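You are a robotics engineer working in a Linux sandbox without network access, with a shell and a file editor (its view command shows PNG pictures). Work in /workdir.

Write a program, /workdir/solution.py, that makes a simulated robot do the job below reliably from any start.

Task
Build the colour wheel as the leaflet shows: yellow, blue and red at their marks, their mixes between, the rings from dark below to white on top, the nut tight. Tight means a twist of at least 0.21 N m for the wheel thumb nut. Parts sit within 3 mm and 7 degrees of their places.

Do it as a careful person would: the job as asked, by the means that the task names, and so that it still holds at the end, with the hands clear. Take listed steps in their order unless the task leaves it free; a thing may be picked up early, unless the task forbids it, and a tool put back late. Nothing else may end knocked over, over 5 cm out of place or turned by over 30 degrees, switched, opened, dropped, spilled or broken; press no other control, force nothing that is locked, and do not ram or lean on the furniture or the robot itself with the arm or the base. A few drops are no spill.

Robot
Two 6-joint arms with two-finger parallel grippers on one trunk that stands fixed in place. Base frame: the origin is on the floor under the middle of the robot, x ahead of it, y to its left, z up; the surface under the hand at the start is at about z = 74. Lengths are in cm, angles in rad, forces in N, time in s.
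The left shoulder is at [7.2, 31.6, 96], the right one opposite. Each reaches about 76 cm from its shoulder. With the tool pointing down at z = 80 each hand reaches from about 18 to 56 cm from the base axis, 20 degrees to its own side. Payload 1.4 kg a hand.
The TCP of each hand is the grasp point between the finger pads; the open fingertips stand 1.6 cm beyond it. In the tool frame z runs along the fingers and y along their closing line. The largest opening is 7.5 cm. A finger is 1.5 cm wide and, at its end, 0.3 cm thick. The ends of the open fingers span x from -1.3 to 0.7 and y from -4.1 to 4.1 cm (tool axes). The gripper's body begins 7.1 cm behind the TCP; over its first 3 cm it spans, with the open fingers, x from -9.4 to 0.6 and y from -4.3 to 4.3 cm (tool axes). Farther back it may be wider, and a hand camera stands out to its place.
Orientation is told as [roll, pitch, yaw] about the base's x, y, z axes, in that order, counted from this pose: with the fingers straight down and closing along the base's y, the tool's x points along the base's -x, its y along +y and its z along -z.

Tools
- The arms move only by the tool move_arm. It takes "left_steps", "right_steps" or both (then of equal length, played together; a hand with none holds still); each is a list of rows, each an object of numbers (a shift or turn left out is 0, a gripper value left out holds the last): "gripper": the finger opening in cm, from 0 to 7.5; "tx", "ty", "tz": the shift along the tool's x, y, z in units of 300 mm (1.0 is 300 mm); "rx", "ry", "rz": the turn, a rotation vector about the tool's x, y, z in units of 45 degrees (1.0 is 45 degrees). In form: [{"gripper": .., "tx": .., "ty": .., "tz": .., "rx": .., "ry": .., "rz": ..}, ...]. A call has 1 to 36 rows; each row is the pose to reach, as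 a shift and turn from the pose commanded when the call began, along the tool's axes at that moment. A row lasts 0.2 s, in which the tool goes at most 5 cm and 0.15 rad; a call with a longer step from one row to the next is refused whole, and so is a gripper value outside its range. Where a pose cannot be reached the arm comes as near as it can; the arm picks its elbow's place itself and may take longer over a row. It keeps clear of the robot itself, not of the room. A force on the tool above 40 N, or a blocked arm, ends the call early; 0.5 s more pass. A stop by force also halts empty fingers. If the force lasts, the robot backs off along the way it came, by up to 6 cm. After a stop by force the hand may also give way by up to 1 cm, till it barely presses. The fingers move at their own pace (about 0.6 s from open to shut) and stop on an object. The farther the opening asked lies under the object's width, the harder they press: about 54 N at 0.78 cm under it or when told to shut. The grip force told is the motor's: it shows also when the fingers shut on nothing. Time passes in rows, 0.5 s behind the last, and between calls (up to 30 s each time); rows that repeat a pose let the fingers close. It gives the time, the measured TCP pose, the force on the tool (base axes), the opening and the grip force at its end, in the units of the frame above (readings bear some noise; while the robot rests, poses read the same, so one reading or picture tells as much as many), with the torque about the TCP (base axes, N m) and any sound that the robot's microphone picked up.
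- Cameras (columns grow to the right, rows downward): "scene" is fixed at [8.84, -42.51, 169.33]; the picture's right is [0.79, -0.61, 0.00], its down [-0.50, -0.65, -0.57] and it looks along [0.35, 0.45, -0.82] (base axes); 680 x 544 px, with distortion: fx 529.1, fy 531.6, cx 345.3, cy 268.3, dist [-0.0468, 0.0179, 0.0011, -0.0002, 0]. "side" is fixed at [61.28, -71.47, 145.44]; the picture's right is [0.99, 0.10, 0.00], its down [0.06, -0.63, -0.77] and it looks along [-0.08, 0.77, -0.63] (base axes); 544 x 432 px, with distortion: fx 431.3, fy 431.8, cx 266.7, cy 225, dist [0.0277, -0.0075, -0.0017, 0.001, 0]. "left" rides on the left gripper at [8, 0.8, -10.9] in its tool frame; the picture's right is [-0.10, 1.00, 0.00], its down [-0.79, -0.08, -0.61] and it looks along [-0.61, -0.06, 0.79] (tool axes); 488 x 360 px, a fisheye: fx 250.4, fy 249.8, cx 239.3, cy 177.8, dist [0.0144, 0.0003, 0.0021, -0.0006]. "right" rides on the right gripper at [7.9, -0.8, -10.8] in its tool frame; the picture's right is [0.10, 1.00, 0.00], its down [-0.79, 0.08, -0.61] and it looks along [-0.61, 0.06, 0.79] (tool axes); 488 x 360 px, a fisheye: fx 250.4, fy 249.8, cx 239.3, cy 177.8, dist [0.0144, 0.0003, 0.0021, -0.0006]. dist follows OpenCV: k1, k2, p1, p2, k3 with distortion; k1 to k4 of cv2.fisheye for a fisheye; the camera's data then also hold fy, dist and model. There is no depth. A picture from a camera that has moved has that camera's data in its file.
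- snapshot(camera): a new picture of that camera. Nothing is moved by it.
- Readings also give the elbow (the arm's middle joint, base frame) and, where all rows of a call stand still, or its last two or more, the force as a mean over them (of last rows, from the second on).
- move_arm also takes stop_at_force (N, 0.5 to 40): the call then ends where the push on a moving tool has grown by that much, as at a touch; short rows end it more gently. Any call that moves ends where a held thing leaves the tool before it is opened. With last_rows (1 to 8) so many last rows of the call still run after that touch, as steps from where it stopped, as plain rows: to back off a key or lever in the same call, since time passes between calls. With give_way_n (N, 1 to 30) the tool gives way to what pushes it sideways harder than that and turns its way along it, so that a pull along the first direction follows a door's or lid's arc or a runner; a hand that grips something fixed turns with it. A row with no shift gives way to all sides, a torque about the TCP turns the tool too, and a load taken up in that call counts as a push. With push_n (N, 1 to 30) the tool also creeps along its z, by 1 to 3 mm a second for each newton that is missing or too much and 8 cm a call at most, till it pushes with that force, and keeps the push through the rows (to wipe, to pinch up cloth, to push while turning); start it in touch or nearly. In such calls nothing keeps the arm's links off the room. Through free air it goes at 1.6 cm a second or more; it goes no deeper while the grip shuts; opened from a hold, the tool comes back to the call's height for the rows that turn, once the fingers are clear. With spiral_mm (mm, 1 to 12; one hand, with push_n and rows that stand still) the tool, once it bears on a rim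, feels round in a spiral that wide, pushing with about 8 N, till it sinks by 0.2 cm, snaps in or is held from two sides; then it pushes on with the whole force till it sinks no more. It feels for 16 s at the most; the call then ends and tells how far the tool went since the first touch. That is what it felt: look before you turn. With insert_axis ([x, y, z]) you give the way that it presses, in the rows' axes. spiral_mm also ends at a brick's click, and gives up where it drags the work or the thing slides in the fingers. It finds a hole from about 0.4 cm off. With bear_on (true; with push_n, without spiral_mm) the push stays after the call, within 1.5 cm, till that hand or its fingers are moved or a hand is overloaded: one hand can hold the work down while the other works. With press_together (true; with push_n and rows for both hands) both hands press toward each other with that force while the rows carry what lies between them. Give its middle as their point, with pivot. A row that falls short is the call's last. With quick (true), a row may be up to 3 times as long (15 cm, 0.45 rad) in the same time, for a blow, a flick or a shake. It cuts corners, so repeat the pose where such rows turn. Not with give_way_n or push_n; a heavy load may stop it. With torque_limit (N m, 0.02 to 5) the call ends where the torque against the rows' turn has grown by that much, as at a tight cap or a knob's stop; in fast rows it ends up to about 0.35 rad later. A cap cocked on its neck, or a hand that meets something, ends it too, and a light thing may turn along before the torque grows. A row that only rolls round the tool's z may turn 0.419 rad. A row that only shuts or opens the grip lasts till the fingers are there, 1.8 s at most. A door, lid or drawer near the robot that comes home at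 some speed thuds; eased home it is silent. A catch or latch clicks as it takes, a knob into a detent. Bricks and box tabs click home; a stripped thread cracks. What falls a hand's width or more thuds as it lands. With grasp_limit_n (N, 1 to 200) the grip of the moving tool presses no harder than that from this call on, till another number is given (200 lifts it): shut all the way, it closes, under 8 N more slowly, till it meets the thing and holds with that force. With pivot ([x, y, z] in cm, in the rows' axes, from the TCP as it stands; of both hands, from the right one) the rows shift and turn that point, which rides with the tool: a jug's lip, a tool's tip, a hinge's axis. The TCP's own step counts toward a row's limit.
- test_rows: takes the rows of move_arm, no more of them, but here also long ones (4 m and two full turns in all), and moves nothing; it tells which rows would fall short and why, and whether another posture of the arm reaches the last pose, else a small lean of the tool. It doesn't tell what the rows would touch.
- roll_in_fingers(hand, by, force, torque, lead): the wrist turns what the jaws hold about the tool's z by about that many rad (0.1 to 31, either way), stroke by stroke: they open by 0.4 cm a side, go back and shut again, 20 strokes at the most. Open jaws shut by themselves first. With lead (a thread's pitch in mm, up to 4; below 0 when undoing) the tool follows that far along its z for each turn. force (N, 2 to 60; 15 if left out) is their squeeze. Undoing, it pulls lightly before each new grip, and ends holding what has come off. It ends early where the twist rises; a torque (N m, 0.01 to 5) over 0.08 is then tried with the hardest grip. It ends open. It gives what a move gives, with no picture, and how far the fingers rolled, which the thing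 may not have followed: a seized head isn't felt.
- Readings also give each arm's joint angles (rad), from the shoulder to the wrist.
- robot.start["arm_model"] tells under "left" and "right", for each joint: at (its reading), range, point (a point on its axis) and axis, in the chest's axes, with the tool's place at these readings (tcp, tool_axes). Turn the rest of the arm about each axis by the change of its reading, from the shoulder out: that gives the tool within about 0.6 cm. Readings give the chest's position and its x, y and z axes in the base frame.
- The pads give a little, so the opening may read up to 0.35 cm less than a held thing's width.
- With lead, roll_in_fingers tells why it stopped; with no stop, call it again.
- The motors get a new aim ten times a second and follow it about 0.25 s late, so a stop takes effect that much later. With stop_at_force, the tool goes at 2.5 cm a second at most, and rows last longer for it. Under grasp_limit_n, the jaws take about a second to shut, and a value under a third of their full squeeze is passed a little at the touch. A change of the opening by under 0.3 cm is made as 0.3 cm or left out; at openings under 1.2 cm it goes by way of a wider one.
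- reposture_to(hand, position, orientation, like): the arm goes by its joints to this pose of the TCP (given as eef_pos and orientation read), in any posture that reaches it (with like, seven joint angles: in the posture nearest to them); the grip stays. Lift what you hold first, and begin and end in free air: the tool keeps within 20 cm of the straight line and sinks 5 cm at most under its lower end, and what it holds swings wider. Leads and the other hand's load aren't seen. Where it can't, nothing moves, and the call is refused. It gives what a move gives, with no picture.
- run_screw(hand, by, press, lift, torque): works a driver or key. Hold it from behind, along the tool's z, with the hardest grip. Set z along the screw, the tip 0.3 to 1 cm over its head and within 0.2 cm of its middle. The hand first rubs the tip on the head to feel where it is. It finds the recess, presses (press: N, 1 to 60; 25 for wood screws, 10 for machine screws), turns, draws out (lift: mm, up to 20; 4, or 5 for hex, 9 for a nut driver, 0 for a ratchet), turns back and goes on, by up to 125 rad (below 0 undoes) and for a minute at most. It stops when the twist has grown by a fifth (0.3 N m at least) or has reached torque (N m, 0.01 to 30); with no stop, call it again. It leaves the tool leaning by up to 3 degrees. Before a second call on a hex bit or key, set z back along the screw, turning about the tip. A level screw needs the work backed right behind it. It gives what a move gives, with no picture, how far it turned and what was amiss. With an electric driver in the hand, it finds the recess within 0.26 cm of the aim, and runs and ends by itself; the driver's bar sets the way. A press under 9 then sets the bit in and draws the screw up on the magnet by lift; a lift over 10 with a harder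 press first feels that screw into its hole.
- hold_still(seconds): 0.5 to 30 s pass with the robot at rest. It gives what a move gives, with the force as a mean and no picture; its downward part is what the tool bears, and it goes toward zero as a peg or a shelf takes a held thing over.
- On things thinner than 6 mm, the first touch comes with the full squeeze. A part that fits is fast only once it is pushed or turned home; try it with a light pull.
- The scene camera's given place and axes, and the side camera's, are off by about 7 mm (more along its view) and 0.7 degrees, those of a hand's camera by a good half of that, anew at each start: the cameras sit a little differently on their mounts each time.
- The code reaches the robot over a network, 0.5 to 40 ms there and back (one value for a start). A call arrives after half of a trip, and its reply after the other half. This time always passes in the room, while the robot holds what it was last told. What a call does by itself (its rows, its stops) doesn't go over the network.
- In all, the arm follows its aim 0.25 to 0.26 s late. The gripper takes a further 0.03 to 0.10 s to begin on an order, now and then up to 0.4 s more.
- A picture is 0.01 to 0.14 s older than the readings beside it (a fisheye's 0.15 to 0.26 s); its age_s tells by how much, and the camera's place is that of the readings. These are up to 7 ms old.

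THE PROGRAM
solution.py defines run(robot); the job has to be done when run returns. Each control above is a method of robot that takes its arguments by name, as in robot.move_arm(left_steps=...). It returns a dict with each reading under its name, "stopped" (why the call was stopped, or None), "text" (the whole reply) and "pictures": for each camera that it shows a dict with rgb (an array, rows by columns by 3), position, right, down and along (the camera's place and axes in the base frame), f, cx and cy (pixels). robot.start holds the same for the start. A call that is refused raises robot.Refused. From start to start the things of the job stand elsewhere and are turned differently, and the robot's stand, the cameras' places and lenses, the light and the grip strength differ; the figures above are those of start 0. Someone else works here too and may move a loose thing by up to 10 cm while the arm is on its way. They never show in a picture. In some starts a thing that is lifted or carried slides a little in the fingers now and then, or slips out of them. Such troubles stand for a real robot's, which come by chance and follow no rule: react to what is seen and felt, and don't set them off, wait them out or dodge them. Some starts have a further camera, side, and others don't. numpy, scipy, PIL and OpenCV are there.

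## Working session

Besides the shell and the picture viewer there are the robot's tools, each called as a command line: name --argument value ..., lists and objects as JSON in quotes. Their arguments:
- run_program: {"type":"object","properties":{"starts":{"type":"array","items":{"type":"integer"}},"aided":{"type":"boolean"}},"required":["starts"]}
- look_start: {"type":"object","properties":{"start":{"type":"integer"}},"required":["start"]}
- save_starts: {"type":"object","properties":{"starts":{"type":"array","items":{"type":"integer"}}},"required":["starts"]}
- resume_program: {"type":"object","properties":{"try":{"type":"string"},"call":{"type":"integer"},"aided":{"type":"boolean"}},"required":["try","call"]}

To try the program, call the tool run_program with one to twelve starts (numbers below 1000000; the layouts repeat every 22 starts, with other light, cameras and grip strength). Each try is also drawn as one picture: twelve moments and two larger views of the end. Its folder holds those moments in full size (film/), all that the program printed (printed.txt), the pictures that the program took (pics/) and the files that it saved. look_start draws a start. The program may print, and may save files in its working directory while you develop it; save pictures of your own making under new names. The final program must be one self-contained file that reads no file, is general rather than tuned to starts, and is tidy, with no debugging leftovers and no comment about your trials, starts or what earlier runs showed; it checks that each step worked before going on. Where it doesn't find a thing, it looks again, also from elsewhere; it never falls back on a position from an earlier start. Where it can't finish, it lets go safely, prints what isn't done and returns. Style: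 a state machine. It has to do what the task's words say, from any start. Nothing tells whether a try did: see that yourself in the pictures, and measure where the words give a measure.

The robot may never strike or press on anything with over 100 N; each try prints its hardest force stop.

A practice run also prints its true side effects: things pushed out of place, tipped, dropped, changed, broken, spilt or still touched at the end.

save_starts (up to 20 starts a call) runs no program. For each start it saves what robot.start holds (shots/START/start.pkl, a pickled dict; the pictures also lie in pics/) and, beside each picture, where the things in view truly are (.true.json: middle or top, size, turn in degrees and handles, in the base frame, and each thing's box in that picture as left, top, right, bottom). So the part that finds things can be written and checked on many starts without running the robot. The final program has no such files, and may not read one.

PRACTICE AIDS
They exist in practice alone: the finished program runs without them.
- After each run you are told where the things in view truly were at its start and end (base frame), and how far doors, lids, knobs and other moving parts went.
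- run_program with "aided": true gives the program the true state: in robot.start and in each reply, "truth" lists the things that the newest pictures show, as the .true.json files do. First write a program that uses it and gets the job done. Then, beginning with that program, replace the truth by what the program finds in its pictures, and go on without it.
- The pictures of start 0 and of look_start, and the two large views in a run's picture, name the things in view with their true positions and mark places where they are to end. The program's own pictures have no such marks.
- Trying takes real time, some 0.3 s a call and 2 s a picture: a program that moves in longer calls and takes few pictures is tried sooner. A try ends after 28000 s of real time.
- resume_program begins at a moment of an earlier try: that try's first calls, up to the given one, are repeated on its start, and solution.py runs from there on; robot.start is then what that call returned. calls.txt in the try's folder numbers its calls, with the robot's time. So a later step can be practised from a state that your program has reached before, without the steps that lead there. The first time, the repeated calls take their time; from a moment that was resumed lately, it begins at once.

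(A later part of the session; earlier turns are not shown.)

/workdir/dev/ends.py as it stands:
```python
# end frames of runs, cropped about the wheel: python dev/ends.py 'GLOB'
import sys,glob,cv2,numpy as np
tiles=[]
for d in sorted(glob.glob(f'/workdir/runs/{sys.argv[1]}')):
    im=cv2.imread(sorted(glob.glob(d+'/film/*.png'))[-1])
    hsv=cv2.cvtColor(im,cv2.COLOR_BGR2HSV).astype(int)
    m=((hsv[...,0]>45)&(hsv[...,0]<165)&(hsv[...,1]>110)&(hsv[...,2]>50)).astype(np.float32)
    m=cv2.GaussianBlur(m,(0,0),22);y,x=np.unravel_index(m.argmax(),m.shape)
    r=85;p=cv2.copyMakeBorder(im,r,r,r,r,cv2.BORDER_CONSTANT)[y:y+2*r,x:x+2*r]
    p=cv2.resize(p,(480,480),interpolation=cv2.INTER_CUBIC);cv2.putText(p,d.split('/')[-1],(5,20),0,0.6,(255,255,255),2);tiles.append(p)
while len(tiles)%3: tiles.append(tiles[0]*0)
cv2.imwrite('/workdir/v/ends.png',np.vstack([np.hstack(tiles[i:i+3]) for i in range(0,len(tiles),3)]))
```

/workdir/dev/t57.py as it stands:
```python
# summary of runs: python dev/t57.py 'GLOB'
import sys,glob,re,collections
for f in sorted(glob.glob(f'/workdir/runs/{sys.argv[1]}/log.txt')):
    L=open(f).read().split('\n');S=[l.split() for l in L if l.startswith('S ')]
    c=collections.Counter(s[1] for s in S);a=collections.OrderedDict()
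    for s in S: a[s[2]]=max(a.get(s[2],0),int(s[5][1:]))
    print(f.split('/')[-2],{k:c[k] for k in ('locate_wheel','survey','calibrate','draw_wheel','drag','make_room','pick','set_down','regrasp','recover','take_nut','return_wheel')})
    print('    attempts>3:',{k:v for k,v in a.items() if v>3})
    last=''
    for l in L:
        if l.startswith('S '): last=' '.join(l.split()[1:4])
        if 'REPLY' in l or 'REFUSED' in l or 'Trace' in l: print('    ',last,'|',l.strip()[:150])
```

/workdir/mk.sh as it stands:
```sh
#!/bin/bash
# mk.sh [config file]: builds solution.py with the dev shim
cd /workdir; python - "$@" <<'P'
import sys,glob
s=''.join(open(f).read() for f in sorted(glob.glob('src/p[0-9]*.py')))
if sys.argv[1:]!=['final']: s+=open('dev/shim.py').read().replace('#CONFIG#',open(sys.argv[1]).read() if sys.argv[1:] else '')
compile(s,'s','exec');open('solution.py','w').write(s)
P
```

```bash
cd /workdir && sed -n 151,400p src/p5_plan.py; cat dev/shim.py
```

```text
    return [Grasp(pinch(part, direction, degrees * DEG, along, gap)[0], part.width,
                  part.name != 'nut' or 15 <= degrees <= 25, ((degrees - 10) / 25) ** 2 + 2 * abs(along) + 3 * gap - 1)
            for degrees in range(-15, 56, 5) for direction, along, gap in ways]


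def fetching_grasps(part):
    """Further ways to hold a part, good only for bringing it to a better place.

    A block is safe between its inner and outer face, or between a slanted side and the corner across from it.
    It may creep out of any other hold, so those are a last resort.
    """
    ways = []
    for direction, along in product(range(0, 360, 15), (0,) if part.round else (0, -0.5, -1)):
        skew = 0 if part.round else abs((direction + 45) % 90 - 45)
        unsafe = not part.round and abs(direction % 180 - 90) > 15
        ways.append((direction, along, (skew / 12) ** 1.5 + 2 * along ** 2 + 7 * unsafe))
    if not part.round:
        corner = (part.corners[1] @ rot(UP * 15 * DEG))[0]
        ways += [(direction, side * corner + along, 0.5 + 6 * along ** 2)
                 for direction, side in ((15, 1), (345, 1), (165, -1), (195, -1)) for along in (0, -0.4)]
    return [Grasp(*pinch(part, direction * DEG, degrees * DEG, along, gap), False,
                  cost + min(degrees, 50) / 40 + 2 * gap + 0.2)
            for degrees in range(0, 86, 5) for direction, along, cost in ways for gap in (0.4, 0.75)
            if degrees >= 30 or cost < 1.5]


def strain(arm, T, rise=3.5):
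    """A cost for working at a pose and above it: small in the middle of the arm's range, infinite outside."""
    q, room = arm.solve(T)
    if room > 0:
        room = min(room, arm.solve(raised(T, rise))[1])
    if room <= 0:
        return math.inf
    flatness = max(0, tilt_of(T) / DEG - 40)
    return 1.5 / (room + 0.1) + 0.15 * (q[4] - math.pi / 2) ** 2 + 0.05 * q[5] ** 2 + 0.25 * flatness


def free_opening(relief, T, width, spares=(1.8, 1.3, 0.9)):
    """The opening with which the hand can stand round a part without touching anything else, if there is one."""
    if relief.headroom(T, HAND_BULK, wide=True) > 0.4:
        for opening in np.minimum(7.5, np.add(width, spares)):
            if opening >= width + min(spares) and min(relief.headroom(T, finger_skin(gap))
                                                      for gap in (opening + 0.4, width + 0.2)) > 0.1:
                return opening
    return None


def seating(arm, relief, wheel, part, hold, play=0.0):
    """The cost of bringing a part to its seat with the tool at hold, and the part's pose on the wheel when let go.

    A block may be let go as much as play above its seat.
    """
    if not part.round:
        T = wheel @ part.seat @ hold
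        cost = strain(arm, T)
        free = cost < math.inf and free_opening(relief, raised(T, play), part.width, (0.6,))
        return cost if free else math.inf, part.seat
    rise = POST_HEIGHT + 2.5 - part.seat[2, 3]
    if part.name == 'nut':
        seat, sweep = nut_stroke(arm, raised(wheel @ part.seat, 1.5), hold)
        cost = strain(arm, seat @ hold, 2.5) + 2 * (MAX_SWEEP - sweep) if sweep > 50 * DEG else math.inf
        return cost, inv(wheel) @ seat
    seats = [turn(UP * k * 15 * DEG) @ part.seat for k in range(24)]
    costs = [strain(arm, wheel @ seat @ hold, rise) for seat in seats]
    for index in np.argsort(costs)[:4]:
        for fall in np.arange(0, 3.7 if costs[index] < math.inf else 0, 0.4):
            seat = raised(seats[index], fall)
            if relief.headroom(wheel @ seat @ hold, HAND_BULK, wide=True) > 0.5:
                return costs[index] + 0.15 * fall, seat
    return math.inf, part.seat


MAX_SWEEP = 120 * DEG


def nut_stroke(arm, nut, hold):
    """The nut's pose where a stroke of the hand begins, and how far the hand can turn it clockwise from there."""
    middle = upright(nut[:3, 3], heading(nut[:3, 3] - arm.shoulder) - heading(hold[:3, 2]))
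    for sweep in np.linspace(MAX_SWEEP, 0, 13):
        if min(arm.solve(middle @ turn(UP * side * sweep / 2) @ hold)[1] for side in (1, -1)) > 1.8:
            break
    return middle @ turn(UP * sweep / 2), sweep


def seat_options(arms, relief, wheel, part):
    """Each (cost, arm, grasp) with which the part can be brought to its seat, the cheapest first."""
    options, known = [], {}
    for index, grasp in enumerate(square_grasps(part)):
        for arm in arms if grasp.final else []:
            key = arm.hand, index // 24 if part.round else index
            if key not in known:
                known[key] = seating(arm, relief, wheel, part, grasp.T)[0]
            if known[key] < math.inf:
                options.append((grasp.cost + known[key], arm, grasp))
    return sorted(options, key=lambda option: option[0])


def picks(options, relief, T, count, shunned=()):
    """The cheapest of some (cost, arm, grasp) with which a part lying at T can be taken."""
    ranked = [(cost + strain(arm, T @ grasp.T) + 3 * sum(norm((T @ grasp.T - S)[:3, :3]) < 0.3 for S in shunned),
               arm, grasp) for cost, arm, grasp in options if arm.distance(T[:3, 3]) < 75]
    found = []
    for cost, arm, grasp in sorted(ranked, key=lambda option: option[0]):
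        opening = cost < math.inf and len(found) < count and free_opening(relief, T @ grasp.T, grasp.width)
        if opening:
            found.append(Plan(cost + max(0.0, grasp.width + 1.8 - opening), arm, grasp, opening, True))
    return sorted(found, key=lambda plan: plan.cost)


def clear_places(relief, part):
    """Places on the table or the board with nothing near, where the part could be set down."""
    around = np.c_[np.r_[circle(1.5, 6), circle(3.5, 12), circle(5.5, 20)], np.zeros(38)]
    for place in filter(relief.inland, grid(np.arange(25, 60, 3), np.arange(-44, 57, 4), [0])):
        floor = relief.height(place + around, wide=True)
        if floor.max() < BOARD_Z + 0.1 and np.ptp(relief.height(place + around[:18], wide=True)) < 0.1:
            yield place + UP * (relief.height(place) + part.height / 2)


def stance(part, hold):
    """How a held part meets a level floor: flat, or tipped where the hand would otherwise lie too low."""
    T = turn(hold[:3, 1] * max(0.0, math.acos(-hold[2, 2]) - 45 * DEG))
    return raised(T, -part.height / 2 - apply(T, part.corners)[:, 2].min())


def staging(arm, relief, part, hold, width, finals):
    """The cost of setting a held part down and taking it anew for its seat, and where it would lie."""
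    held, places = stance(part, hold) @ hold, []
    finals = finals[:48 if part.round else 8]
    taker = finals[0][1] if finals else arm
    for place in clear_places(relief, part):
        yaw = heading(place - arm.shoulder) - heading(np.cross(held[:3, 1], UP))
        cost = strain(arm, upright(place, yaw) @ held) + norm(place - part.T[:3, 3]) / 30
        places.append((cost + abs(taker.distance(place) - 42) / 6, place, yaw))
    found = [(math.inf, None)]
    for _, place, yaw in sorted(places, key=lambda entry: entry[0])[:16:2]:
        for stop in (upright(place, yaw + k * 22.5 * DEG) for k in range(-4, 5, 4 if part.round else 1)):
            cost = strain(arm, stop @ held) + norm(place - part.T[:3, 3]) / 60
            if cost < math.inf and free_opening(relief, raised(stop @ held, 0.5), width):
                found.append((cost + min([plan.cost for plan in picks(finals, relief, stop, 1)] + [30]), stop))
    return min(found, key=lambda entry: entry[0])


def make_plan(arms, relief, part, finals, shunned):
    """How to take a part: straight to its seat if that goes well, else to a better place. None: out of reach."""
    plans = picks(finals, relief, part.T, 4, shunned)
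    if not plans or plans[0].cost > 6:
        options = [(grasp.cost, arm, grasp) for grasp in square_grasps(part) + fetching_grasps(part) for arm in arms]
        for plan in picks(options, relief, part.T, 6, shunned)[::3]:
            onward = staging(plan.arm, relief, part, plan.grasp.T, plan.grasp.width, finals)[0]
            plans.append(plan._replace(cost=plan.cost + 2 + onward, direct=False))
    return min((plan for plan in plans if plan.cost < math.inf), key=lambda plan: plan.cost, default=None)


TOUCH_REACH = 73.2      # how far from a shoulder the fingertips can still be set on a part


def upended(T):
    return tilt_of(T) > 50 * DEG


def drag_ways(arms, relief, part):
    """Straight shifts that take a part nearer or into the open, the best first; an upended part is pushed over."""
    centre, outline = part.T[:3, 3], apply(part.T, part.body.edges['point'])
    halo = np.r_[outline, outline + 1.8 * unit((outline - centre) * [1, 1, 0])]
    floor = TABLE_Z if centre[2] - part.height / 2 < TABLE_Z + 0.3 else max(BOARD_Z, outline[:, 2].min())
    ways = grid(*[np.arange(-50, 51) / 2] * 2, [0]).reshape(101, 101, 3)
    reach = np.min([norm((centre + ways - arm.shoulder)[..., :2], axis=2) for arm in arms], 0)
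    under, around = relief.height(outline + ways[:, :, None]), relief.height(halo + ways[:, :, None])
    blocked = (under > floor + 0.1).sum(2)
    free = (blocked <= blocked[50, 50]) & (reach <= max(reach[50, 50], TOUCH_REACH))
    cost = (np.maximum(0, abs(reach - 45) - 15) / 2 + 6 * (around > max(floor, BOARD_Z) + 0.1).mean(2)
            + 0.5 * (np.ptp(under, axis=2) > 0.5) + 3 * ~relief.inland(centre + ways))

    def at(table, way):
        return table[round(50 + 2 * way[0]), round(50 + 2 * way[1])]

    if upended(part.T):
        return sorted((side * 5.2 * unit(part.T[:3, 2] * [1, 1, 0]) for side in (1, -1)), key=lambda way: at(cost, way))
    present = cost[50, 50]
    for _ in range(70):     # a place counts nearly as good as the best one that it leads to
        cost = np.where(free, np.minimum(cost, cv2.erode(cost, None) + 0.035), 99)
    rated = []
    for direction in unit(np.c_[circle(1, 24), np.zeros(24)]):
        ray = takewhile(lambda way: at(free, way), (direction * step / 2 for step in range(28)))
        rated.append(min(((at(cost, way) + 0.02 * norm(way), way) for way in ray), key=lambda entry: entry[0]))
    rated.sort(key=lambda entry: entry[0])
    return [way + 0.5 * unit(way) for value, way in rated if value < present - 0.3 and norm(way) > 0.7]


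def touches(arm, part, way):
    """Poses in which a corner of the shut fingertips lies in the part's hole, or behind a part that is upended."""
    if upended(part.T):
        spots = [(0, part.T[:3, 3] - 2.7 * unit(way) + 0.6 * UP)]
    else:
        hole = apply(part.T, [*part.hole, part.height / 2]) - 0.2 * unit(way)
        inward = unit((arm.shoulder - hole) * [1, 1, 0])
        spots = [(8 * inset, hole + inset * inward) for inset in (0, 0.4, 0.8)]
    rated = []
    for (cost, spot), lean, roll in product(spots, (5, 15, 30, 40, 46, 50, 54, 58), (0, 40, -40, 60, -60, 80, -80)):
        T = facing(arm, spot, [0.87, 0, 1.62], lean, roll)
        rated.append((cost + strain(arm, T, 4.5) + (abs(roll) / 50) ** 3 + lean / 50, T))
    return [T for cost, T in sorted(rated, key=lambda entry: entry[0]) if cost < math.inf]


def plan_drag(arms, relief, part):
    """The arm, its pose on the part and the shift with which to drag a part that can't be taken well; else None."""
    ways = drag_ways(arms, relief, part)[:6]
    for arm in sorted(arms, key=lambda arm: abs(arm.distance(part.T[:3, 3]) - 42)):
        for way, T in ((way, T) for way in ways for T in touches(arm, part, way)):
            stations = [shift(way * share) @ T for share in (1, 0.75, 0.5, 0.25, 0)]
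            if all(strain(arm, S) < math.inf and relief.headroom(S, SHUT_HAND_BULK, wide=True) > 0.7
                   and relief.headroom(S, finger_skin(0.4)) > 0.1 for S in stations):
                return arm, T, way
    return None


# ======== development shim ========
import pickle, time, traceback, os
np.set_printoptions(precision=2, suppress=True, linewidth=200)
_LOG = open('log.txt', 'w'); _REC = []; _N = dict(calls=0, pics=0, t=0.0); _U = np.array([1, 1, 1, DEG, DEG, DEG]); _CMD = []; _STATES = {}
def log(*a, force=False):
    if force or not DEV.get('quiet') or 'REPLY' in str(a[0]) or 'Trace' in str(a[0]): print(*a, file=_LOG, flush=True)
class _Robot:
    def __init__(s, r): s.r = r; s.start = r.start; s.Refused = r.Refused
    def __getattr__(s, name):
        f = getattr(s.r, name)
        def g(**k):
            try: rep = f(**k)
            except s.Refused as e:
                log('  REFUSED', name, e); raise
            _N['calls'] += 1
            if name == 'snapshot':
                _N['pics'] += 1; p = dict(rep['pictures'][k['camera']]); _N['last'] = len(_PICS); _PICS.append((_N['calls'], k['camera'], p))
            else:
                _N['t'] = rep.get('t', _N['t'])
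                extra = [l for l in rep['text'].split('\n') if l.strip() and not any(l.startswith(p) for p in ('t:', 'left_', 'right_', 'chest', 'left joints allow', 'right joints allow', 'stops so far', 'stopped in'))]
                if name == 'reposture_to': log('  RESYNC', k['hand'])
                if rep['stopped'] or extra: log('  REPLY', name, rep['stopped'], extra)
            return rep
        return g
_PICS = []
def _wrapfit(name):
    f = globals()[name]
    def g(view, what, T, *a, **k):
        if _N.get('inner'): return f(view, what, T, *a, **k)
        _N['inner'] = 1
        try: fit = f(view, what, T, *a, **k)
        finally: _N['inner'] = 0
        nm = what.name if name != 'track_wheel' else 'wheel'
        if name == 'track_part': T = T[0]
        if name == 'track_lying': a = (('lying', a[2]),)
        if name == 'track_upended': a = ('upended',)
        _REC.append(dict(i=len(_REC), pic=_N['last'], cam=view.T.copy(), name=nm, prior=T, T=fit.T, sup=fit.support, blind=np.packbits(view.blind > 0),
                         fitted=[p.name for p in _JOB.parts if p.fitted], args=a, kw=k, white=getattr(_JOB.arm, 'white', None)))
        log(f'   #{len(_REC)-1} {nm} {fit.support:.2f}/{fit.count}', offset(fit.T, T) / _U, f'tilt{tilt_of(fit.T)/DEG:.0f}' if name in ('track_lying', 'track_upended') else '')
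        return fit
    globals()[name] = g
_wrapfit('track_part'); _wrapfit('track_wheel'); _wrapfit('track_lying'); _wrapfit('track_upended')
_fp = find_parts
def find_parts(*a):
    _N['inner'] = 1
    try: r = _fp(*a)
    finally: _N['inner'] = 0
    log('   found', {k: T[:2, 3].round().tolist() for k, T in r.items()})
    return r
_pd = plan_drag
def plan_drag(arms, relief, part):
    r = _pd(arms, relief, part)
    log('   DRAG', part.T[:3, 3], f'tilt{tilt_of(part.T)/DEG:.0f}', 'plan', _JOB.plan and round(_JOB.plan.cost, 1), r and (r[0].hand, f'lean{tilt_of(r[1])/DEG:.0f}', f'roll{r[0].solve(r[1])[0][5]/DEG:.0f}', f'room{r[0].solve(r[1])[1]:.1f}', r[2]))
    return r
_follow = Arm.follow
def follow(s, path, *a, **k):
    q0, aim0, lead0 = s.q, s.aim, s.lead.copy()
    try: _follow(s, path, *a, **k)
    finally:
        _CMD.append(dict(hand=s.hand, q0=q0, aim0=aim0, path=np.array(path), aim=s.aim, q=s.q, lead=lead0, force=k.get('force'), call=_N['calls'], reply={k: v for k, v in s.reply.items() if k not in ('pictures', 'text')}))
        log(f"  c{_N['calls']} {s.hand[0]} n{len(path)} at", s.T[:3, 3], 'miss', offset(s.T, s.pose_at(path[-1])) / _U, *(['F', np.array(k['force'])] if k.get('force') is not None else []), f'op{s.opening:.2f} tw{s.twist:.2f}')
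Arm.follow = follow
_grip = Arm.grip
def grip(s, *a, **k):
    _grip(s, *a, **k); log(f"  c{_N['calls']} grip", a, f'op{s.opening:.2f}', s.reply[s.hand + '_finger_force'])
Arm.grip = grip
_ss = Job.sight_seat
def sight_seat(s, seat):
    r = _ss(s, seat)
    if r is not None: log('   MISS', offset(inv(r) @ s.arm.T @ inv(s.hold), np.eye(4)) / _U)
    return r
Job.sight_seat = sight_seat
_ho = Job.height_over
def height_over(s, seat):
    r = _ho(s, seat)
    if _N.get('ho') != _N['calls']: log('   OVER', offset(inv(seat) @ s.arm.T @ inv(s.hold), np.eye(4)) / _U)
    _N['ho'] = _N['calls']; return r
Job.height_over = height_over
def _save():
    for c, cam, p in _PICS:
        if not isinstance(p['rgb'], bytes): p['rgb'] = cv2.imencode('.png', np.asarray(p['rgb']), [cv2.IMWRITE_PNG_COMPRESSION, 1])[1].tobytes()
    pickle.dump(dict(rec=_REC, pics=_PICS, cmd=_CMD, states=_STATES), open('rec.pkl', 'wb'))
def _freeze(job):
    d = {k: v for k, v in job.__dict__.items() if k not in ('obstacles', 'robot', 'arms', 'parts', 'bare_wheel', 'arm', 'part', 'plan')}
    d['_arms'] = [{k: v for k, v in a.__dict__.items() if k not in ('robot', 'reply')} for a in job.arms]
    d['_parts'] = [{k: v for k, v in p.__dict__.items() if k not in ('body', 'shape', 'seat', 'corners', 'colour', 'width', 'height', 'hole')} for p in job.parts]
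    d['_arm'] = job.arm and job.arm.hand; d['_part'] = job.part and job.part.name
    d['_plan'] = job.plan and (job.plan.cost, job.plan.arm.hand, tuple(job.plan.grasp)) + tuple(job.plan[3:])
    return pickle.dumps(d)
def _thaw(job, blob):
    d = pickle.loads(blob); arms = {a.hand: a for a in job.arms}
    for a, x in zip(job.arms, d.pop('_arms')): a.__dict__.update(x); a.astray = x.get('astray', False); a.calibrated = x.get('calibrated', True)
    saved = {x['name']: x for x in d.pop('_parts')}; job.parts = [p for p in job.parts if p.name in saved]
    for p in job.parts: p.__dict__.update(saved[p.name])
    job.arm = arms.get(d.pop('_arm')); job.part = {p.name: p for p in job.parts}.get(d.pop('_part')); pl = d.pop('_plan')
    job.plan = pl and Plan(pl[0], arms[pl[1]], (Grasp(*pl[2]) if len(pl[2]) == 4 else Grasp(pl[2][0], 4, True, 0)), pl[3], pl[4] if isinstance(pl[4], bool) else pl[4] is None); job.lost = False; job.surveys = 2; job.__dict__.update(d)
    for a in job.arms: a.wall = wall_beside(job.board); a.rest = Arm(job.robot, a.hand).rest
def _wrapstate(name):
    f = getattr(Job, name)
    def g(s):
        _STATES.setdefault(_N['calls'], (name, _freeze(s)))
        extra = ''
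        if name == 'pick': extra = f'{s.plan.arm.hand} cost{s.plan.cost:.1f} lean{math.acos(-s.plan.grasp.T[2,2])/DEG:.0f} final{s.plan.grasp.final} op{s.plan.opening:.1f} direct{s.plan.direct} at{s.part.T[:3,3]} tilt{tilt_of(s.part.T)/DEG:.0f}'
        log(f"S {name} {s.part and s.part.name} c{_N['calls']} t{_N['t']:.0f} a{s.attempts}", extra, force=True)
        _N['states'] = _N.get('states', 0) + 1
        if _N['states'] > DEV.get('max_states', 900) or (name == 'inspect' and s.part.name == DEV.get('until')): raise KeyboardInterrupt
        return f(s)
    g.__name__ = name; g.__wrapped__ = f
    setattr(Job, name, g)
DEV = {}
#CONFIG#
for _n in 'begin locate_wheel survey calibrate draw_wheel choose inspect decide drag make_room pick carry set_down regrasp fit_block fit_ring fit_nut take_nut run_nut tighten check review return_wheel recover withdraw'.split():
    if hasattr(Job, _n): _wrapstate(_n)
def run(robot):
    global _JOB
    _JOB = job = Job(_Robot(robot)); state = job.begin
    if 'resume' in DEV:
        if isinstance(DEV['resume'], list):
            def gap(rc):
                d = pickle.loads(pickle.load(open(f'/workdir/runs/{rc[0]}/rec.pkl', 'rb'))['states'][rc[1]][1])
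                return sum(norm(a.q - x['q']) for a, x in zip(job.arms, d['_arms']))
            DEV['resume'] = min(DEV['resume'], key=gap); log('RESUME', DEV['resume'])
        run_, call = DEV['resume']; name, blob = pickle.load(open(f'/workdir/runs/{run_}/rec.pkl', 'rb'))['states'][call]
        _thaw(job, blob); _N['calls'] = DEV.get('call', call); state = getattr(job, DEV.get('state', name))
    if 'call' in DEV:
        for a in job.arms: a.aim, a.astray = None, True; a.read(robot.start)
    if 'setup' in DEV: DEV['setup'](job)
    try: job.run(state)
    except KeyboardInterrupt: log('CUT')
    except Exception: log(traceback.format_exc()); print(traceback.format_exc()[-600:])
    finally: log('END', _N); _save()
```

```bash
cd /workdir && cat src/p1_geom.py | head -60; cat src/p3_find.py
```

```text
"""Builds the colour wheel: twelve blocks on their pegs, five rings on the post, the nut tight.

Lengths are in cm and angles in rad. Poses are 4 x 4 matrices in the robot's base frame.
"""
import math
from collections import namedtuple
from itertools import product, takewhile

import cv2
import numpy as np
from scipy.optimize import least_squares, linear_sum_assignment, linprog
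from scipy.spatial import ConvexHull
from scipy.spatial.transform import Rotation

cv2.setNumThreads(1)

# ---------------------------------------------------------------------------- geometry

DEG = math.pi / 180
EX, EY, UP = np.eye(3)
inv = np.linalg.inv
norm = np.linalg.norm


def unit(v):
    return np.asarray(v, float) / (norm(v, axis=-1, keepdims=True) + 1e-12)


def wrap(angle):
    return (angle + math.pi) % (2 * math.pi) - math.pi


def rot(vector):
    return cv2.Rodrigues(np.asarray(vector, float))[0]


def rotvec(R):
    return Rotation.from_matrix(R).as_rotvec()


def pose(R=None, p=(0, 0, 0)):
    T = np.eye(4)
    if R is not None:
        T[:3, :3] = R
    T[:3, 3] = p
    return T


def turn(vector):
    return pose(rot(vector))


def shift(vector):
    return pose(p=vector)


def apply(T, points):
    return np.asarray(points, float) @ T[:3, :3].T + T[:3, 3]




def spread(sideways, vertical, tilt, yaw):
    return np.array([sideways, sideways, vertical, tilt * DEG, tilt * DEG, yaw * DEG])


def track_wheel(view, shape, T, doubt):
    """The wheel near T; doubt is how far off that may be, in cm."""
    best = refine(view, shape, T, spread(1, 1, 3, 3) * max(doubt, 0.5), reaches=(6, 4, 3, 2, 2))
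    whiteness = np.log(view.hsv[..., 2] * (1 - view.hsv[..., 1]) + 0.05) / 0.3
    for _ in range(3 if doubt > 0.5 or best.support < 0.6 else 0):
        guess = search(view, shape, whiteness, T, spread(1, 1, 3.5, 3.5) * max(doubt, 0.4) * 0.7,
                       {LIGHT: 1, BORDER: -1, FOLD: -1}, view.eye, (0.7, 0.55, 0.4, 0.3, 0.2, 0.15), 400)[0]
        best = max(best, refine(view, shape, guess, spread(1, 1, 3, 3) * max(doubt, 0.5), T), key=lambda f: f.support)
        if best.support > 0.7:
            break
    # The pegs look the same after every twelfth of a turn; only marks, printed lines and blocks tell these apart.
    fits = {k: refine(view, shape, best.T @ turn(UP * k * 30 * DEG), spread(0.5, 0.5, 1.5, 1.5), reaches=(3, 2))
            for k in range(-2, 3)}
    return fits[max(fits, key=lambda k: fits[k].support + 0.05 * (k == 0))]


def track_part(view, part, starts, doubt, rounds=(0.5, 0.4, 0.3, 0.2)):
    """The part near the best of several poses, each of which may be off by doubt."""
    field = likeness(view.hsv, part.colour)
    if part.name in ('white', 'nut', 'sand'):
        field *= np.clip(view.hsv[..., 2], 0, 1.2) ** (3 if part.name == 'white' else 0.5) * 1.3
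    guesses = [(*search(view, part.shape, field, T, doubt, {BORDER: 1, FOLD: 1, DARK: -1}, blur=rounds), T)
               for T in starts]
    guesses.sort(key=lambda guess: -guess[1])
    reach = np.clip(0.25 * view.focal[0] / norm(starts[0][:3, 3] - view.eye), 2, 5)
    pairs = [(guess, T) for guess, _, T in guesses[:5]] + [(starts[0], starts[0])]
    return max((refine(view, part.shape, guess, doubt, T, (reach, reach * 0.7, 2, 2)) for guess, T in pairs),
               key=lambda fit: fit.support)


def floor_under(points, board, wheel, margin=0.0):
    on_board = (abs(apply(inv(board), points)[:, :2]) < BOARD_HALF + margin).all(1)
    on_wheel = norm(points[:, :2] - wheel[:2, 3], axis=1) < DISC_RADIUS + margin
    return np.where(on_wheel, DISC_Z, np.where(on_board, BOARD_Z, TABLE_Z))


def open_table(points):
    """Which of these points, in the board's axes, lie over the table and not where the leaflet stands."""
    x, y = points[..., 0], abs(points[..., 1])
    return (y < TABLE_HALF) & ((x < LEAFLET[:, 0].min() + 1) | (y > LEAFLET[:, 1].max()))


def resting_poses(part, T, board, wheel):
    """How the part can lie at about the place and heading of T: flat, or tipped over an edge."""
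    flat, poses = level(T, 0), []
    outline = apply(flat, part.body.edges['point'])
    for margin in (0, -0.8, 0.8):
        *slope, z = linprog([0, 0, 1], -np.c_[outline[:, :2] - T[:2, 3], np.ones(len(outline))],
                            -floor_under(outline, board, wheel, margin), bounds=(None, None)).x
        rest = nudge(flat, np.array([0, 0, z + part.height / 2, slope[1], -slope[0], 0]))
        if all(norm(rest - other) > 0.25 for other in poses):
            poses.append(rest)
    return poses


def headings(part, T):
    return [T @ turn(UP * k * 45 * DEG) for k in range(1 if part.round else 8)]


def track_lying(view, part, T, board, wheel, doubt):
    """The part as it rests within about doubt cm of T, turned in any way."""
    starts = [rest for flat in headings(part, level(T, 0)) for rest in resting_poses(part, flat, board, wheel)]
    rough = track_part(view, part, starts, spread(doubt, 0.4, 5, 18))
    fit = track_part(view, part, resting_poses(part, rough.T, board, wheel), spread(0.3, 0.3, 1.5, 4), (0.3, 0.2))
    return fit if fit.support > rough.support - 0.1 else rough


def track_upended(view, part, T, board, wheel):
    """The part near the place of T as it stands on one of its sides or leans steeply."""
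    floor, starts = floor_under(T[None, :3, 3], board, wheel)[0], []
    for side, tilt, yaw in product((0,) if part.round else (0, 105, 180, 255), (90, 45), range(0, 360, 45)):
        R = rot(UP * yaw * DEG) @ rot(EY * tilt * DEG) @ rot(UP * -side * DEG)
        starts.append(pose(R, [T[0, 3], T[1, 3], floor - (part.corners @ R.T)[:, 2].min()]))
    return track_part(view, part, starts, spread(1.2, 0.4, 8, 18))


class TopView:
    """A picture laid out on a level grid over the table."""
    STEP = 0.4

    def __init__(self, view, z):
        x, y = np.meshgrid(np.arange(16, 82, self.STEP), np.arange(-72, 80, self.STEP), indexing='ij')
        self.points = np.stack([x, y, np.full_like(x, z)], -1)
        uv = view.project(self.points)
        self.hsv = cv2.cvtColor(sample(view.light, uv) ** (1 / GAMMA), cv2.COLOR_RGB2HSV)
        self.clear = (sample(view.blind, uv) == 0).astype(np.float32)

    def mean(self, field, inside, size):
        """The mean of a field over a region, given as a test of x and y, laid about every grid point."""
        steps = np.arange(-round(size / self.STEP), round(size / self.STEP) + 1) * self.STEP
        kernel = inside(*np.meshgrid(steps, steps, indexing='ij')).astype(np.float32)
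        return cv2.filter2D((field * self.clear).astype(np.float32), -1, kernel / kernel.sum(),
                            borderType=cv2.BORDER_CONSTANT)

    def band(self, field, inner, outer):
        return self.mean(field, lambda x, y: (np.hypot(x, y) >= inner) & (np.hypot(x, y) <= outer), outer)

    def peaks(self, score, count, floor, apart):
        score, found = score.copy(), []
        while len(found) < count and score.max() > floor:
            found.append(self.points[np.unravel_index(score.argmax(), score.shape)])
            score[norm(self.points - found[-1], axis=2) < apart] = floor
        return found


def white_of(view, wheel):
    """The colour of the wheel's face in this picture, if enough of it shows."""
    uv = view.project(apply(wheel, np.c_[np.r_[circle(4.5, 24), circle(11.9, 36)], np.zeros(60)]))
    colours = sample(view.rgb, uv)[sample(view.blind, uv) == 0].astype(float)
    if len(colours) < 16:
        return None
    return np.median(colours[colours.min(1) >= np.median(colours.min(1))], 0)


def find_wheel(view, shape, fitted):
    """The wheel anywhere on the table: a white disc, turned so that its three marks and its blocks match."""
    top = TopView(view, DISC_Z)
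    white = top.hsv[..., 2] * (1 - top.hsv[..., 1])
    score = (top.band(white, 2.5, 6) + top.band(white, 11, 12.8)) / 2 - top.band(white, 13.5, 17)
    patches = [(name, 12.2, 0) for name in ('yellow', 'blue', 'red')]
    patches += [(part.name, 9.5, part.height) for part in fitted if not part.round]
    for name, _, _ in patches[3:]:
        score += np.minimum(top.band(likeness(top.hsv, COLOURS[name]), 5.5, 11), 0.05) * 2
    fields = {name: likeness(view.hsv, COLOURS[name]) for name, _, _ in patches}
    best, yaws = Fit(None, 0.0, 0), np.arange(0, 360, 2) * DEG
    for centre in top.peaks(score, 8, 0.0, 8):
        match = 0
        for name, radius, height in patches:
            angles = yaws[:, None] + (np.linspace(-6, 6, 5) - 30 * HUES.index(name)) * DEG
            spots = centre + np.stack([radius * np.cos(angles), radius * np.sin(angles), height + 0 * angles], -1)
            match = match + sample(fields[name], view.project(spots)).mean(1)
        guess = upright(centre, yaws[np.argmax(match)])
        fit = refine(view, shape, guess, spread(1, 1, 0.8, 5), reaches=(4, 3, 3, 2, 2))
        if fit.support < 0.5 and match.max() > 0.3 * len(patches):
            for reach in (14, 8):
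                fit = refine(view, shape, fit.T, spread(2, 1, 1.5, 8), guess, (reach, reach, reach / 2, 3, 2, 2))
        best = max(best, fit, key=lambda fit: fit.support)
        if best.support > 0.5:
            break
    return best


def find_board(view, wheel):
    """The grey board under the wheel: the pose of the middle of its top."""
    top = TopView(view, BOARD_Z)
    grey = likeness(top.hsv, COLOURS['board']) - 0.5

    def inside(x, y, margin=0.0):
        return (abs(x) < BOARD_HALF[0] + margin) & (abs(y) < BOARD_HALF[1] + margin)

    score = (top.mean(grey, lambda x, y: inside(x, y) & ~inside(x, y, -3), 44)
             - top.mean(grey, lambda x, y: inside(x, y, 3) & ~inside(x, y), 47))
    score -= 0.03 * norm(top.points - wheel[:3, 3], axis=2)
    shape = Shape([loop(oblong(0, *BOARD_HALF), 0, 1.5, BORDER, colour='board')])
    fit = refine(view, shape, shift(top.peaks(score, 1, -9, 1)[0]), spread(1, 0.3, 0.3, 2), reaches=(5, 4, 3, 2))
    return level(fit.T, BOARD_Z)


def face_colour(view, part, T):
    """Hue, saturation and value of the part's upper face."""
    lift = part.height / 2 * np.sign(apply(inv(T), view.eye)[2])
    spots = np.c_[part.corners[:, :2] * 0.72, np.full(len(part.corners), lift)]
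    rgb = np.median(sample(view.light, view.project(apply(T, spots))), 0) ** (1 / GAMMA)
    return cv2.cvtColor(rgb[None, None].astype(np.float32), cv2.COLOR_RGB2HSV)[0, 0]


def candidates(view, top, part, board, wheel, thorough):
    """Fits of the part at the places where its colour stands out, each with a score."""
    like = likeness(top.hsv, part.colour)
    if part.name == 'white':
        like *= np.clip(top.hsv[..., 2], 0, 1.2) ** 3
    score = top.band(like, 0.7, part.width * 0.4) - 0.8 * top.band(like, part.width * 0.8, part.width * 0.8 + 1)
    if part.round:
        shade = np.log(top.hsv[..., 2] + 0.05)
        score += 0.7 * np.clip(top.band(shade, 0.8, 1.3) - top.band(shade, 0, 0.45), 0, 0.6) * top.band(like, 0.7, 1.5)
    found = []
    for spot in top.peaks(score, 3, max(0.2, 0.55 * score.max()), 3.5):
        z = floor_under(spot + np.c_[circle(2, 8), np.zeros(8)], board, wheel).mean() + part.height / 2
        place = view.eye + (spot - view.eye) * (z + part.height / 2 - view.eye[2]) / (spot[2] - view.eye[2])
        fit = track_lying(view, part, shift(place), board, wheel, 0.8)
        if thorough and fit.support < 0.4:
            fit = max(fit, track_upended(view, part, fit.T, board, wheel), key=lambda fit: fit.support)
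        if sample(view.blind, view.project(apply(fit.T, part.corners))).mean() < 0.4:
            found.append((fit.support * likeness(face_colour(view, part, fit.T), part.colour), fit.T))
    return found


def find_parts(view, parts, board, wheel):
    """Poses by name of those of the parts that the picture shows; no two get the same thing.

    The first part is also looked for as it would stand on a side.
    """
    top = TopView(view, BOARD_Z + 1.3)
    top.clear *= open_table(apply(inv(board), top.points))
    things, scores = [], {}
    for row, part in enumerate(parts):
        looks = [part, Part('nut', 'glint')] if part.name == 'nut' else [part]
        for score, T in (found for look in looks for found in candidates(view, top, look, board, wheel, row == 0)):
            column = next((i for i, p in enumerate(things) if norm(p - T[:3, 3]) < 3.0), len(things))
            things += [T[:3, 3]] * (column == len(things))
            if score > scores.get((row, column), (0.3,))[0]:
                scores[row, column] = score, T
    table = np.zeros((len(parts), len(things)))
    for key, (score, _) in scores.items():
        table[key] = score
    return {parts[row].name: scores[row, column][1] for row, column in zip(*linear_sum_assignment(-table))
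            if (row, column) in scores}
```

```bash
cd /workdir && ./mk.sh && cp -r src src_038
```

```text
(no output)
```

run_program --starts '[11,17,18,19,2,13]'

```text
start 11: the program ran to its end; ended at 1920 s after 794 calls; force stops 0; side effects: none; picture: runs/038_start11/film.png
truly, at the start (base frame, cm): wheel base middle [54.0, 6.0, 80.8], turned -90.0 degrees; yellow colour block middle [52.2, 40.0, 76.1], turned 148.0 degrees; lime colour block middle [36.3, -31.7, 74.9], turned 136.0 degrees; green colour block middle [34.7, 34.8, 74.9], turned 172.0 degrees; teal colour block middle [53.3, -16.8, 76.1], turned 122.0 degrees; blue colour block middle [54.0, 49.8, 75.9], turned 92.0 degrees; indigo colour block middle [46.1, -31.6, 76.1], turned -136.0 degrees; violet colour block middle [71.1, 21.5, 76.1], turned -84.0 degrees; magenta colour block middle [69.8, -19.8, 76.1], turned -158.0 degrees; red colour block middle [44.0, -11.8, 76.1], turned 17.0 degrees; vermilion colour block middle [60.1, 51.7, 75.4], turned 91.0 degrees; orange colour block middle [60.8, -33.4, 76.1], turned -69.0 degrees; amber colour block middle [45.6, 50.5, 75.7], turned 78.0 degrees; black tone ring middle [62.8, -14.7, 76.0], turned 173.0 degrees; umber tone ring middle [53.0, 26.0, 76.0], turned -90.0 degrees; ochre tone ring middle [53.0, -32.0, 76.0], turned -90.0 degrees
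truly, at the end (base frame, cm): wheel base middle [53.2, 6.0, 80.8], turned -84.0 degrees; yellow colour block middle [62.0, 6.9, 77.9], turned -84.0 degrees; lime colour block middle [60.6, 2.6, 77.9], turned -115.0 degrees; green colour block middle [58.1, -0.9, 77.9], turned -144.0 degrees; teal colour block middle [54.0, -2.1, 77.9], turned -175.0 degrees; blue colour block middle [49.5, -2.1, 77.9], turned 157.0 degrees; indigo colour block middle [46.5, 1.3, 77.9], turned 125.0 degrees; violet colour block middle [44.7, 5.2, 77.9], turned 96.0 degrees; magenta colour block middle [45.7, 9.3, 77.9], turned 66.0 degrees; red colour block middle [48.0, 13.2, 77.9], turned 35.0 degrees; vermilion colour block middle [52.4, 14.1, 77.9], turned 6.0 degrees; orange colour block middle [56.7, 13.7, 77.9], turned -24.0 degrees; amber colour block middle [59.8, 10.7, 77.9], turned -55.0 degrees; black tone ring middle [53.1, 6.0, 77.8], turned -149.0 degrees; umber tone ring middle [53.3, 6.0, 79.4], turned -109.0 degrees; ochre tone ring middle [53.2, 6.0, 81.0], turned -38.0 degrees

start 17: the program ran to its end; ended at 2273 s after 906 calls; force stops 0; side effects: none; picture: runs/038_start17/film.png
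truly, at the start (base frame, cm): wheel base middle [54.0, 11.0, 80.8], turned -90.0 degrees; yellow colour block middle [53.5, 39.6, 76.1], turned -130.0 degrees; lime colour block middle [44.5, -35.2, 74.9], turned 177.0 degrees; green colour block middle [35.1, 41.9, 74.9], turned 93.0 degrees; teal colour block middle [52.9, -9.0, 76.1], turned -99.0 degrees; blue colour block middle [37.1, 32.5, 75.5], turned -3.0 degrees; indigo colour block middle [52.0, -25.1, 76.1], turned 44.0 degrees; violet colour block middle [72.5, 45.1, 75.7], turned 15.0 degrees; magenta colour block middle [71.9, -26.2, 76.0], turned -117.0 degrees; red colour block middle [40.9, -8.5, 76.1], turned -5.0 degrees; vermilion colour block middle [72.4, 34.7, 75.8], turned -67.0 degrees; orange colour block middle [63.4, -26.7, 76.1], turned 148.0 degrees; amber colour block middle [50.3, 55.2, 75.8], turned 53.0 degrees; black tone ring middle [63.1, -10.1, 76.0], turned -72.0 degrees; umber tone ring middle [53.0, 31.0, 76.0], turned -90.0 degrees; ochre tone ring middle [53.1, -33.0, 75.6], turned 141.0 degrees
truly, at the end (base frame, cm): wheel base middle [53.7, 10.8, 80.8], turned -86.0 degrees; yellow colour block middle [62.5, 11.4, 77.9], turned -86.0 degrees; lime colour block middle [61.0, 7.2, 77.9], turned -116.0 degrees; green colour block middle [58.4, 3.7, 77.9], turned -147.0 degrees; teal colour block middle [54.2, 2.7, 77.9], turned -176.0 degrees; blue colour block middle [49.7, 2.9, 77.9], turned 154.0 degrees; indigo colour block middle [46.9, 6.3, 77.9], turned 123.0 degrees; violet colour block middle [45.2, 10.3, 77.9], turned 93.0 degrees; magenta colour block middle [46.4, 14.4, 77.9], turned 63.0 degrees; red colour block middle [48.8, 18.2, 77.9], turned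 34.0 degrees; vermilion colour block middle [53.2, 19.0, 77.9], turned 4.0 degrees; orange colour block middle [57.5, 18.5, 77.9], turned -26.0 degrees; amber colour block middle [60.5, 15.3, 77.9], turned -56.0 degrees; black tone ring middle [53.7, 10.8, 77.8], turned -49.0 degrees; umber tone ring middle [53.8, 10.8, 79.4], turned -110.0 degrees; ochre tone ring middle [53.7, 10.8, 81.0], turned -124.0 degrees

start 18: the program ran to its end; ended at 1851 s after 773 calls; force stops 0; side effects: none; picture: runs/038_start18/film.png
truly, at the start (base frame, cm): wheel base middle [54.0, 6.0, 80.8], turned -90.0 degrees; yellow colour block middle [35.6, 48.3, 74.9], turned 80.0 degrees; lime colour block middle [35.2, -25.7, 74.9], turned 124.0 degrees; green colour block middle [35.6, 23.0, 74.9], turned 25.0 degrees; teal colour block middle [45.1, -17.5, 76.1], turned 136.0 degrees; blue colour block middle [53.5, 36.6, 76.1], turned 31.0 degrees; indigo colour block middle [36.1, -37.1, 74.9], turned -48.0 degrees; violet colour block middle [71.4, 39.0, 76.1], turned 72.0 degrees; magenta colour block middle [69.8, -20.8, 76.1], turned 12.0 degrees; red colour block middle [36.0, -14.8, 74.9], turned 25.0 degrees; vermilion colour block middle [61.9, 52.2, 75.4], turned -134.0 degrees; orange colour block middle [66.6, -35.6, 76.1], turned -73.0 degrees; amber colour block middle [50.8, 46.8, 76.1], turned -167.0 degrees; black tone ring middle [62.0, -14.0, 76.0], turned -90.0 degrees; umber tone ring middle [53.5, 24.2, 76.0], turned 41.0 degrees; ochre tone ring middle [53.6, -34.6, 76.0], turned 22.0 degrees
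truly, at the end (base frame, cm): wheel base middle [53.7, 5.9, 80.8], turned -84.0 degrees; yellow colour block middle [62.5, 6.8, 77.9], turned -84.0 degrees; lime colour block middle [61.1, 2.6, 77.9], turned -114.0 degrees; green colour block middle [58.7, -1.0, 77.9], turned -144.0 degrees; teal colour block middle [54.5, -2.2, 77.9], turned -175.0 degrees; blue colour block middle [50.1, -2.2, 77.9], turned 156.0 degrees; indigo colour block middle [47.1, 1.1, 77.9], turned 126.0 degrees; violet colour block middle [45.2, 5.0, 77.9], turned 96.0 degrees; magenta colour block middle [46.2, 9.2, 77.9], turned 66.0 degrees; red colour block middle [48.5, 13.1, 77.9], turned 36.0 degrees; vermilion colour block middle [52.8, 14.0, 77.9], turned 6.0 degrees; orange colour block middle [57.1, 13.6, 77.9], turned -24.0 degrees; amber colour block middle [60.3, 10.7, 77.9], turned -54.0 degrees; black tone ring middle [53.7, 5.9, 77.8], turned -55.0 degrees; umber tone ring middle [53.7, 5.9, 79.4], turned 24.0 degrees; ochre tone ring middle [53.7, 5.8, 81.0], turned 73.0 degrees

start 19: the program ran to its end; ended at 1791 s after 758 calls; force stops 0; side effects: none; picture: runs/038_start19/film.png
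truly, at the start (base frame, cm): wheel base middle [54.0, -4.0, 80.8], turned -90.0 degrees; yellow colour block middle [53.5, 24.6, 76.1], turned -130.0 degrees; lime colour block middle [41.3, -48.4, 75.7], turned -39.0 degrees; green colour block middle [34.8, 24.9, 74.9], turned 117.0 degrees; teal colour block middle [52.8, -22.6, 76.1], turned -140.0 degrees; blue colour block middle [53.3, 37.3, 76.1], turned -163.0 degrees; indigo colour block middle [43.7, -37.2, 76.1], turned 127.0 degrees; violet colour block middle [68.2, 24.0, 76.1], turned 74.0 degrees; magenta colour block middle [64.2, -47.2, 76.1], turned -12.0 degrees; red colour block middle [34.0, -24.6, 74.9], turned -22.0 degrees; vermilion colour block middle [69.7, 34.6, 76.1], turned 12.0 degrees; orange colour block middle [68.7, -24.3, 76.1], turned 145.0 degrees; amber colour block middle [40.2, 38.2, 76.1], turned -57.0 degrees; black tone ring middle [60.5, -25.4, 76.0], turned -10.0 degrees; umber tone ring middle [53.0, 16.0, 76.0], turned -90.0 degrees; ochre tone ring middle [53.0, -42.0, 76.0], turned -90.0 degrees
truly, at the end (base frame, cm): wheel base middle [53.5, -4.2, 80.8], turned -97.0 degrees; yellow colour block middle [62.2, -5.4, 77.9], turned -98.0 degrees; lime colour block middle [59.9, -9.2, 77.9], turned -128.0 degrees; green colour block middle [56.7, -12.1, 77.9], turned -158.0 degrees; teal colour block middle [52.4, -12.3, 77.9], turned 172.0 degrees; blue colour block middle [48.1, -11.2, 77.9], turned 143.0 degrees; indigo colour block middle [45.9, -7.3, 77.9], turned 112.0 degrees; violet colour block middle [45.0, -3.1, 77.9], turned 82.0 degrees; magenta colour block middle [47.0, 0.7, 77.9], turned 52.0 degrees; red colour block middle [50.1, 3.9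, 77.9], turned 23.0 degrees; vermilion colour block middle [54.6, 3.9, 77.9], turned -7.0 degrees; orange colour block middle [58.7, 2.5, 77.9], turned -37.0 degrees; amber colour block middle [61.0, -1.1, 77.9], turned -67.0 degrees; black tone ring middle [53.5, -4.2, 77.8], turned 12.0 degrees; umber tone ring middle [53.5, -4.3, 79.4], turned -125.0 degrees; ochre tone ring middle [53.5, -4.2, 81.0], turned -49.0 degrees

start 2: the program ran to its end; ended at 1961 s after 821 calls; force stops 0; side effects: none; picture: runs/038_start2/film.png
truly, at the start (base frame, cm): wheel base middle [54.4, -2.4, 80.8], turned -90.0 degrees; yellow colour block middle [34.9, 22.5, 74.9], turned 46.0 degrees; lime colour block middle [53.7, -47.7, 75.5], turned -22.0 degrees; green colour block middle [44.6, 17.8, 76.1], turned -56.0 degrees; teal colour block middle [45.5, -26.4, 76.1], turned -14.0 degrees; blue colour block middle [41.0, 38.4, 76.1], turned -156.0 degrees; indigo colour block middle [37.5, -37.8, 75.5], turned -121.0 degrees; violet colour block middle [69.0, 17.8, 76.1], turned 97.0 degrees; magenta colour block middle [70.7, -27.2, 76.1], turned 150.0 degrees; red colour block middle [36.2, -25.1, 74.9], turned 108.0 degrees; vermilion colour block middle [61.7, 43.4, 75.4], turned 127.0 degrees; orange colour block middle [72.3, -37.5, 76.0], turned -54.0 degrees; amber colour block middle [35.5, 29.7, 74.9], turned -1.0 degrees; black tone ring middle [62.4, -22.4, 76.0], turned -90.0 degrees; umber tone ring middle [53.3, 17.6, 76.0], turned -90.0 degrees; ochre tone ring middle [53.6, -38.6, 76.0], turned 0.0 degrees
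truly, at the end (base frame, cm): wheel base middle [53.4, -2.7, 80.8], turned -96.0 degrees; yellow colour block middle [62.1, -3.6, 77.9], turned -96.0 degrees; lime colour block middle [59.9, -7.5, 77.9], turned -126.0 degrees; green colour block middle [56.8, -10.5, 77.9], turned -157.0 degrees; teal colour block middle [52.5, -10.8, 77.9], turned 173.0 degrees; blue colour block middle [48.1, -9.9, 77.9], turned 145.0 degrees; indigo colour block middle [45.9, -6.0, 77.9], turned 114.0 degrees; violet colour block middle [44.9, -1.8, 77.9], turned 84.0 degrees; magenta colour block middle [46.8, 2.1, 77.9], turned 54.0 degrees; red colour block middle [49.8, 5.4, 77.9], turned 23.0 degrees; vermilion colour block middle [54.2, 5.4, 77.9], turned -5.0 degrees; orange colour block middle [58.3, 4.2, 77.9], turned -36.0 degrees; amber colour block middle [60.8, 0.6, 77.9], turned -66.0 degrees; black tone ring middle [53.3, -2.7, 77.8], turned -63.0 degrees; umber tone ring middle [53.4, -2.7, 79.4], turned -108.0 degrees; ochre tone ring middle [53.3, -2.7, 81.0], turned 29.0 degrees

start 13: the program ran to its end; ended at 2042 s after 830 calls; force stops 0; side effects: none; picture: runs/038_start13/film.png
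truly, at the start (base frame, cm): wheel base middle [54.0, 16.0, 80.8], turned -90.0 degrees; yellow colour block middle [43.1, 52.8, 76.1], turned -168.0 degrees; lime colour block middle [36.4, -18.9, 75.4], turned -40.0 degrees; green colour block middle [52.1, 45.4, 76.1], turned 117.0 degrees; teal colour block middle [52.9, -4.0, 76.1], turned -99.0 degrees; blue colour block middle [34.7, 41.9, 74.9], turned -124.0 degrees; indigo colour block middle [51.7, -28.7, 75.5], turned 3.0 degrees; violet colour block middle [70.1, 43.6, 76.1], turned -51.0 degrees; magenta colour block middle [69.5, -21.6, 76.1], turned -164.0 degrees; red colour block middle [44.6, -3.8, 76.1], turned -74.0 degrees; vermilion colour block middle [69.2, 59.4, 76.0], turned 26.0 degrees; orange colour block middle [59.5, -16.6, 76.1], turned -80.0 degrees; amber colour block middle [43.1, 61.0, 75.6], turned 31.0 degrees; black tone ring middle [62.0, -4.0, 76.0], turned -90.0 degrees; umber tone ring middle [53.0, 36.0, 76.0], turned -90.0 degrees; ochre tone ring middle [53.0, -22.0, 76.0], turned -90.0 degrees
truly, at the end (base frame, cm): wheel base middle [54.9, 16.1, 80.8], turned -81.0 degrees; yellow colour block middle [63.5, 17.6, 77.9], turned -80.0 degrees; lime colour block middle [62.5, 13.2, 77.9], turned -110.0 degrees; green colour block middle [60.2, 9.6, 77.9], turned -141.0 degrees; teal colour block middle [56.2, 8.0, 77.9], turned -171.0 degrees; blue colour block middle [51.7, 7.8, 77.9], turned 160.0 degrees; indigo colour block middle [48.6, 10.9, 77.9], turned -51.0 degrees; violet colour block middle [46.5, 14.7, 77.9], turned 99.0 degrees; magenta colour block middle [47.2, 19.0, 77.9], turned 70.0 degrees; red colour block middle [49.2, 22.9, 77.9],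 turned 39.0 degrees; vermilion colour block middle [53.5, 24.1, 77.9], turned 10.0 degrees; orange colour block middle [57.8, 24.1, 77.9], turned -20.0 degrees; amber colour block middle [61.1, 21.3, 77.9], turned -51.0 degrees; black tone ring middle [54.8, 16.1, 77.8], turned -54.0 degrees; umber tone ring middle [54.9, 16.1, 79.4], turned -95.0 degrees; ochre tone ring middle [54.9, 16.1, 81.0], turned -45.0 degrees
```

```bash
cd /workdir && python dev/ends.py '038_*' && python dev/t57.py '038_*' 2>&1 | cut -c1-260; cat runs/038_*/printed.txt
```

```text
038_start11 {'locate_wheel': 1, 'survey': 2, 'calibrate': 2, 'draw_wheel': 1, 'drag': 2, 'make_room': 0, 'pick': 23, 'set_down': 5, 'regrasp': 0, 'recover': 1, 'take_nut': 1, 'return_wheel': 1}
    attempts>3: {}
038_start13 {'locate_wheel': 1, 'survey': 2, 'calibrate': 2, 'draw_wheel': 1, 'drag': 6, 'make_room': 0, 'pick': 24, 'set_down': 5, 'regrasp': 0, 'recover': 1, 'take_nut': 1, 'return_wheel': 2}
    attempts>3: {'vermilion': 6}
038_start17 {'locate_wheel': 1, 'survey': 2, 'calibrate': 2, 'draw_wheel': 1, 'drag': 4, 'make_room': 0, 'pick': 28, 'set_down': 9, 'regrasp': 1, 'recover': 1, 'take_nut': 1, 'return_wheel': 1}
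    attempts>3: {'lime': 6}
038_start18 {'locate_wheel': 1, 'survey': 2, 'calibrate': 2, 'draw_wheel': 1, 'drag': 2, 'make_room': 1, 'pick': 24, 'set_down': 5, 'regrasp': 0, 'recover': 1, 'take_nut': 1, 'return_wheel': 1}
    attempts>3: {}
038_start19 {'locate_wheel': 1, 'survey': 2, 'calibrate': 2, 'draw_wheel': 1, 'drag': 1, 'make_room': 0, 'pick': 25, 'set_down': 5, 'regrasp': 0, 'recover': 1, 'take_nut': 1, 'return_wheel': 1}
    attempts>3: {'orange': 5}
038_start2 {'locate_wheel': 1, 'survey': 2, 'calibrate': 2, 'draw_wheel': 1, 'drag': 2, 'make_room': 0, 'pick': 26, 'set_down': 7, 'regrasp': 0, 'recover': 1, 'take_nut': 1, 'return_wheel': 1}
    attempts>3: {}
```

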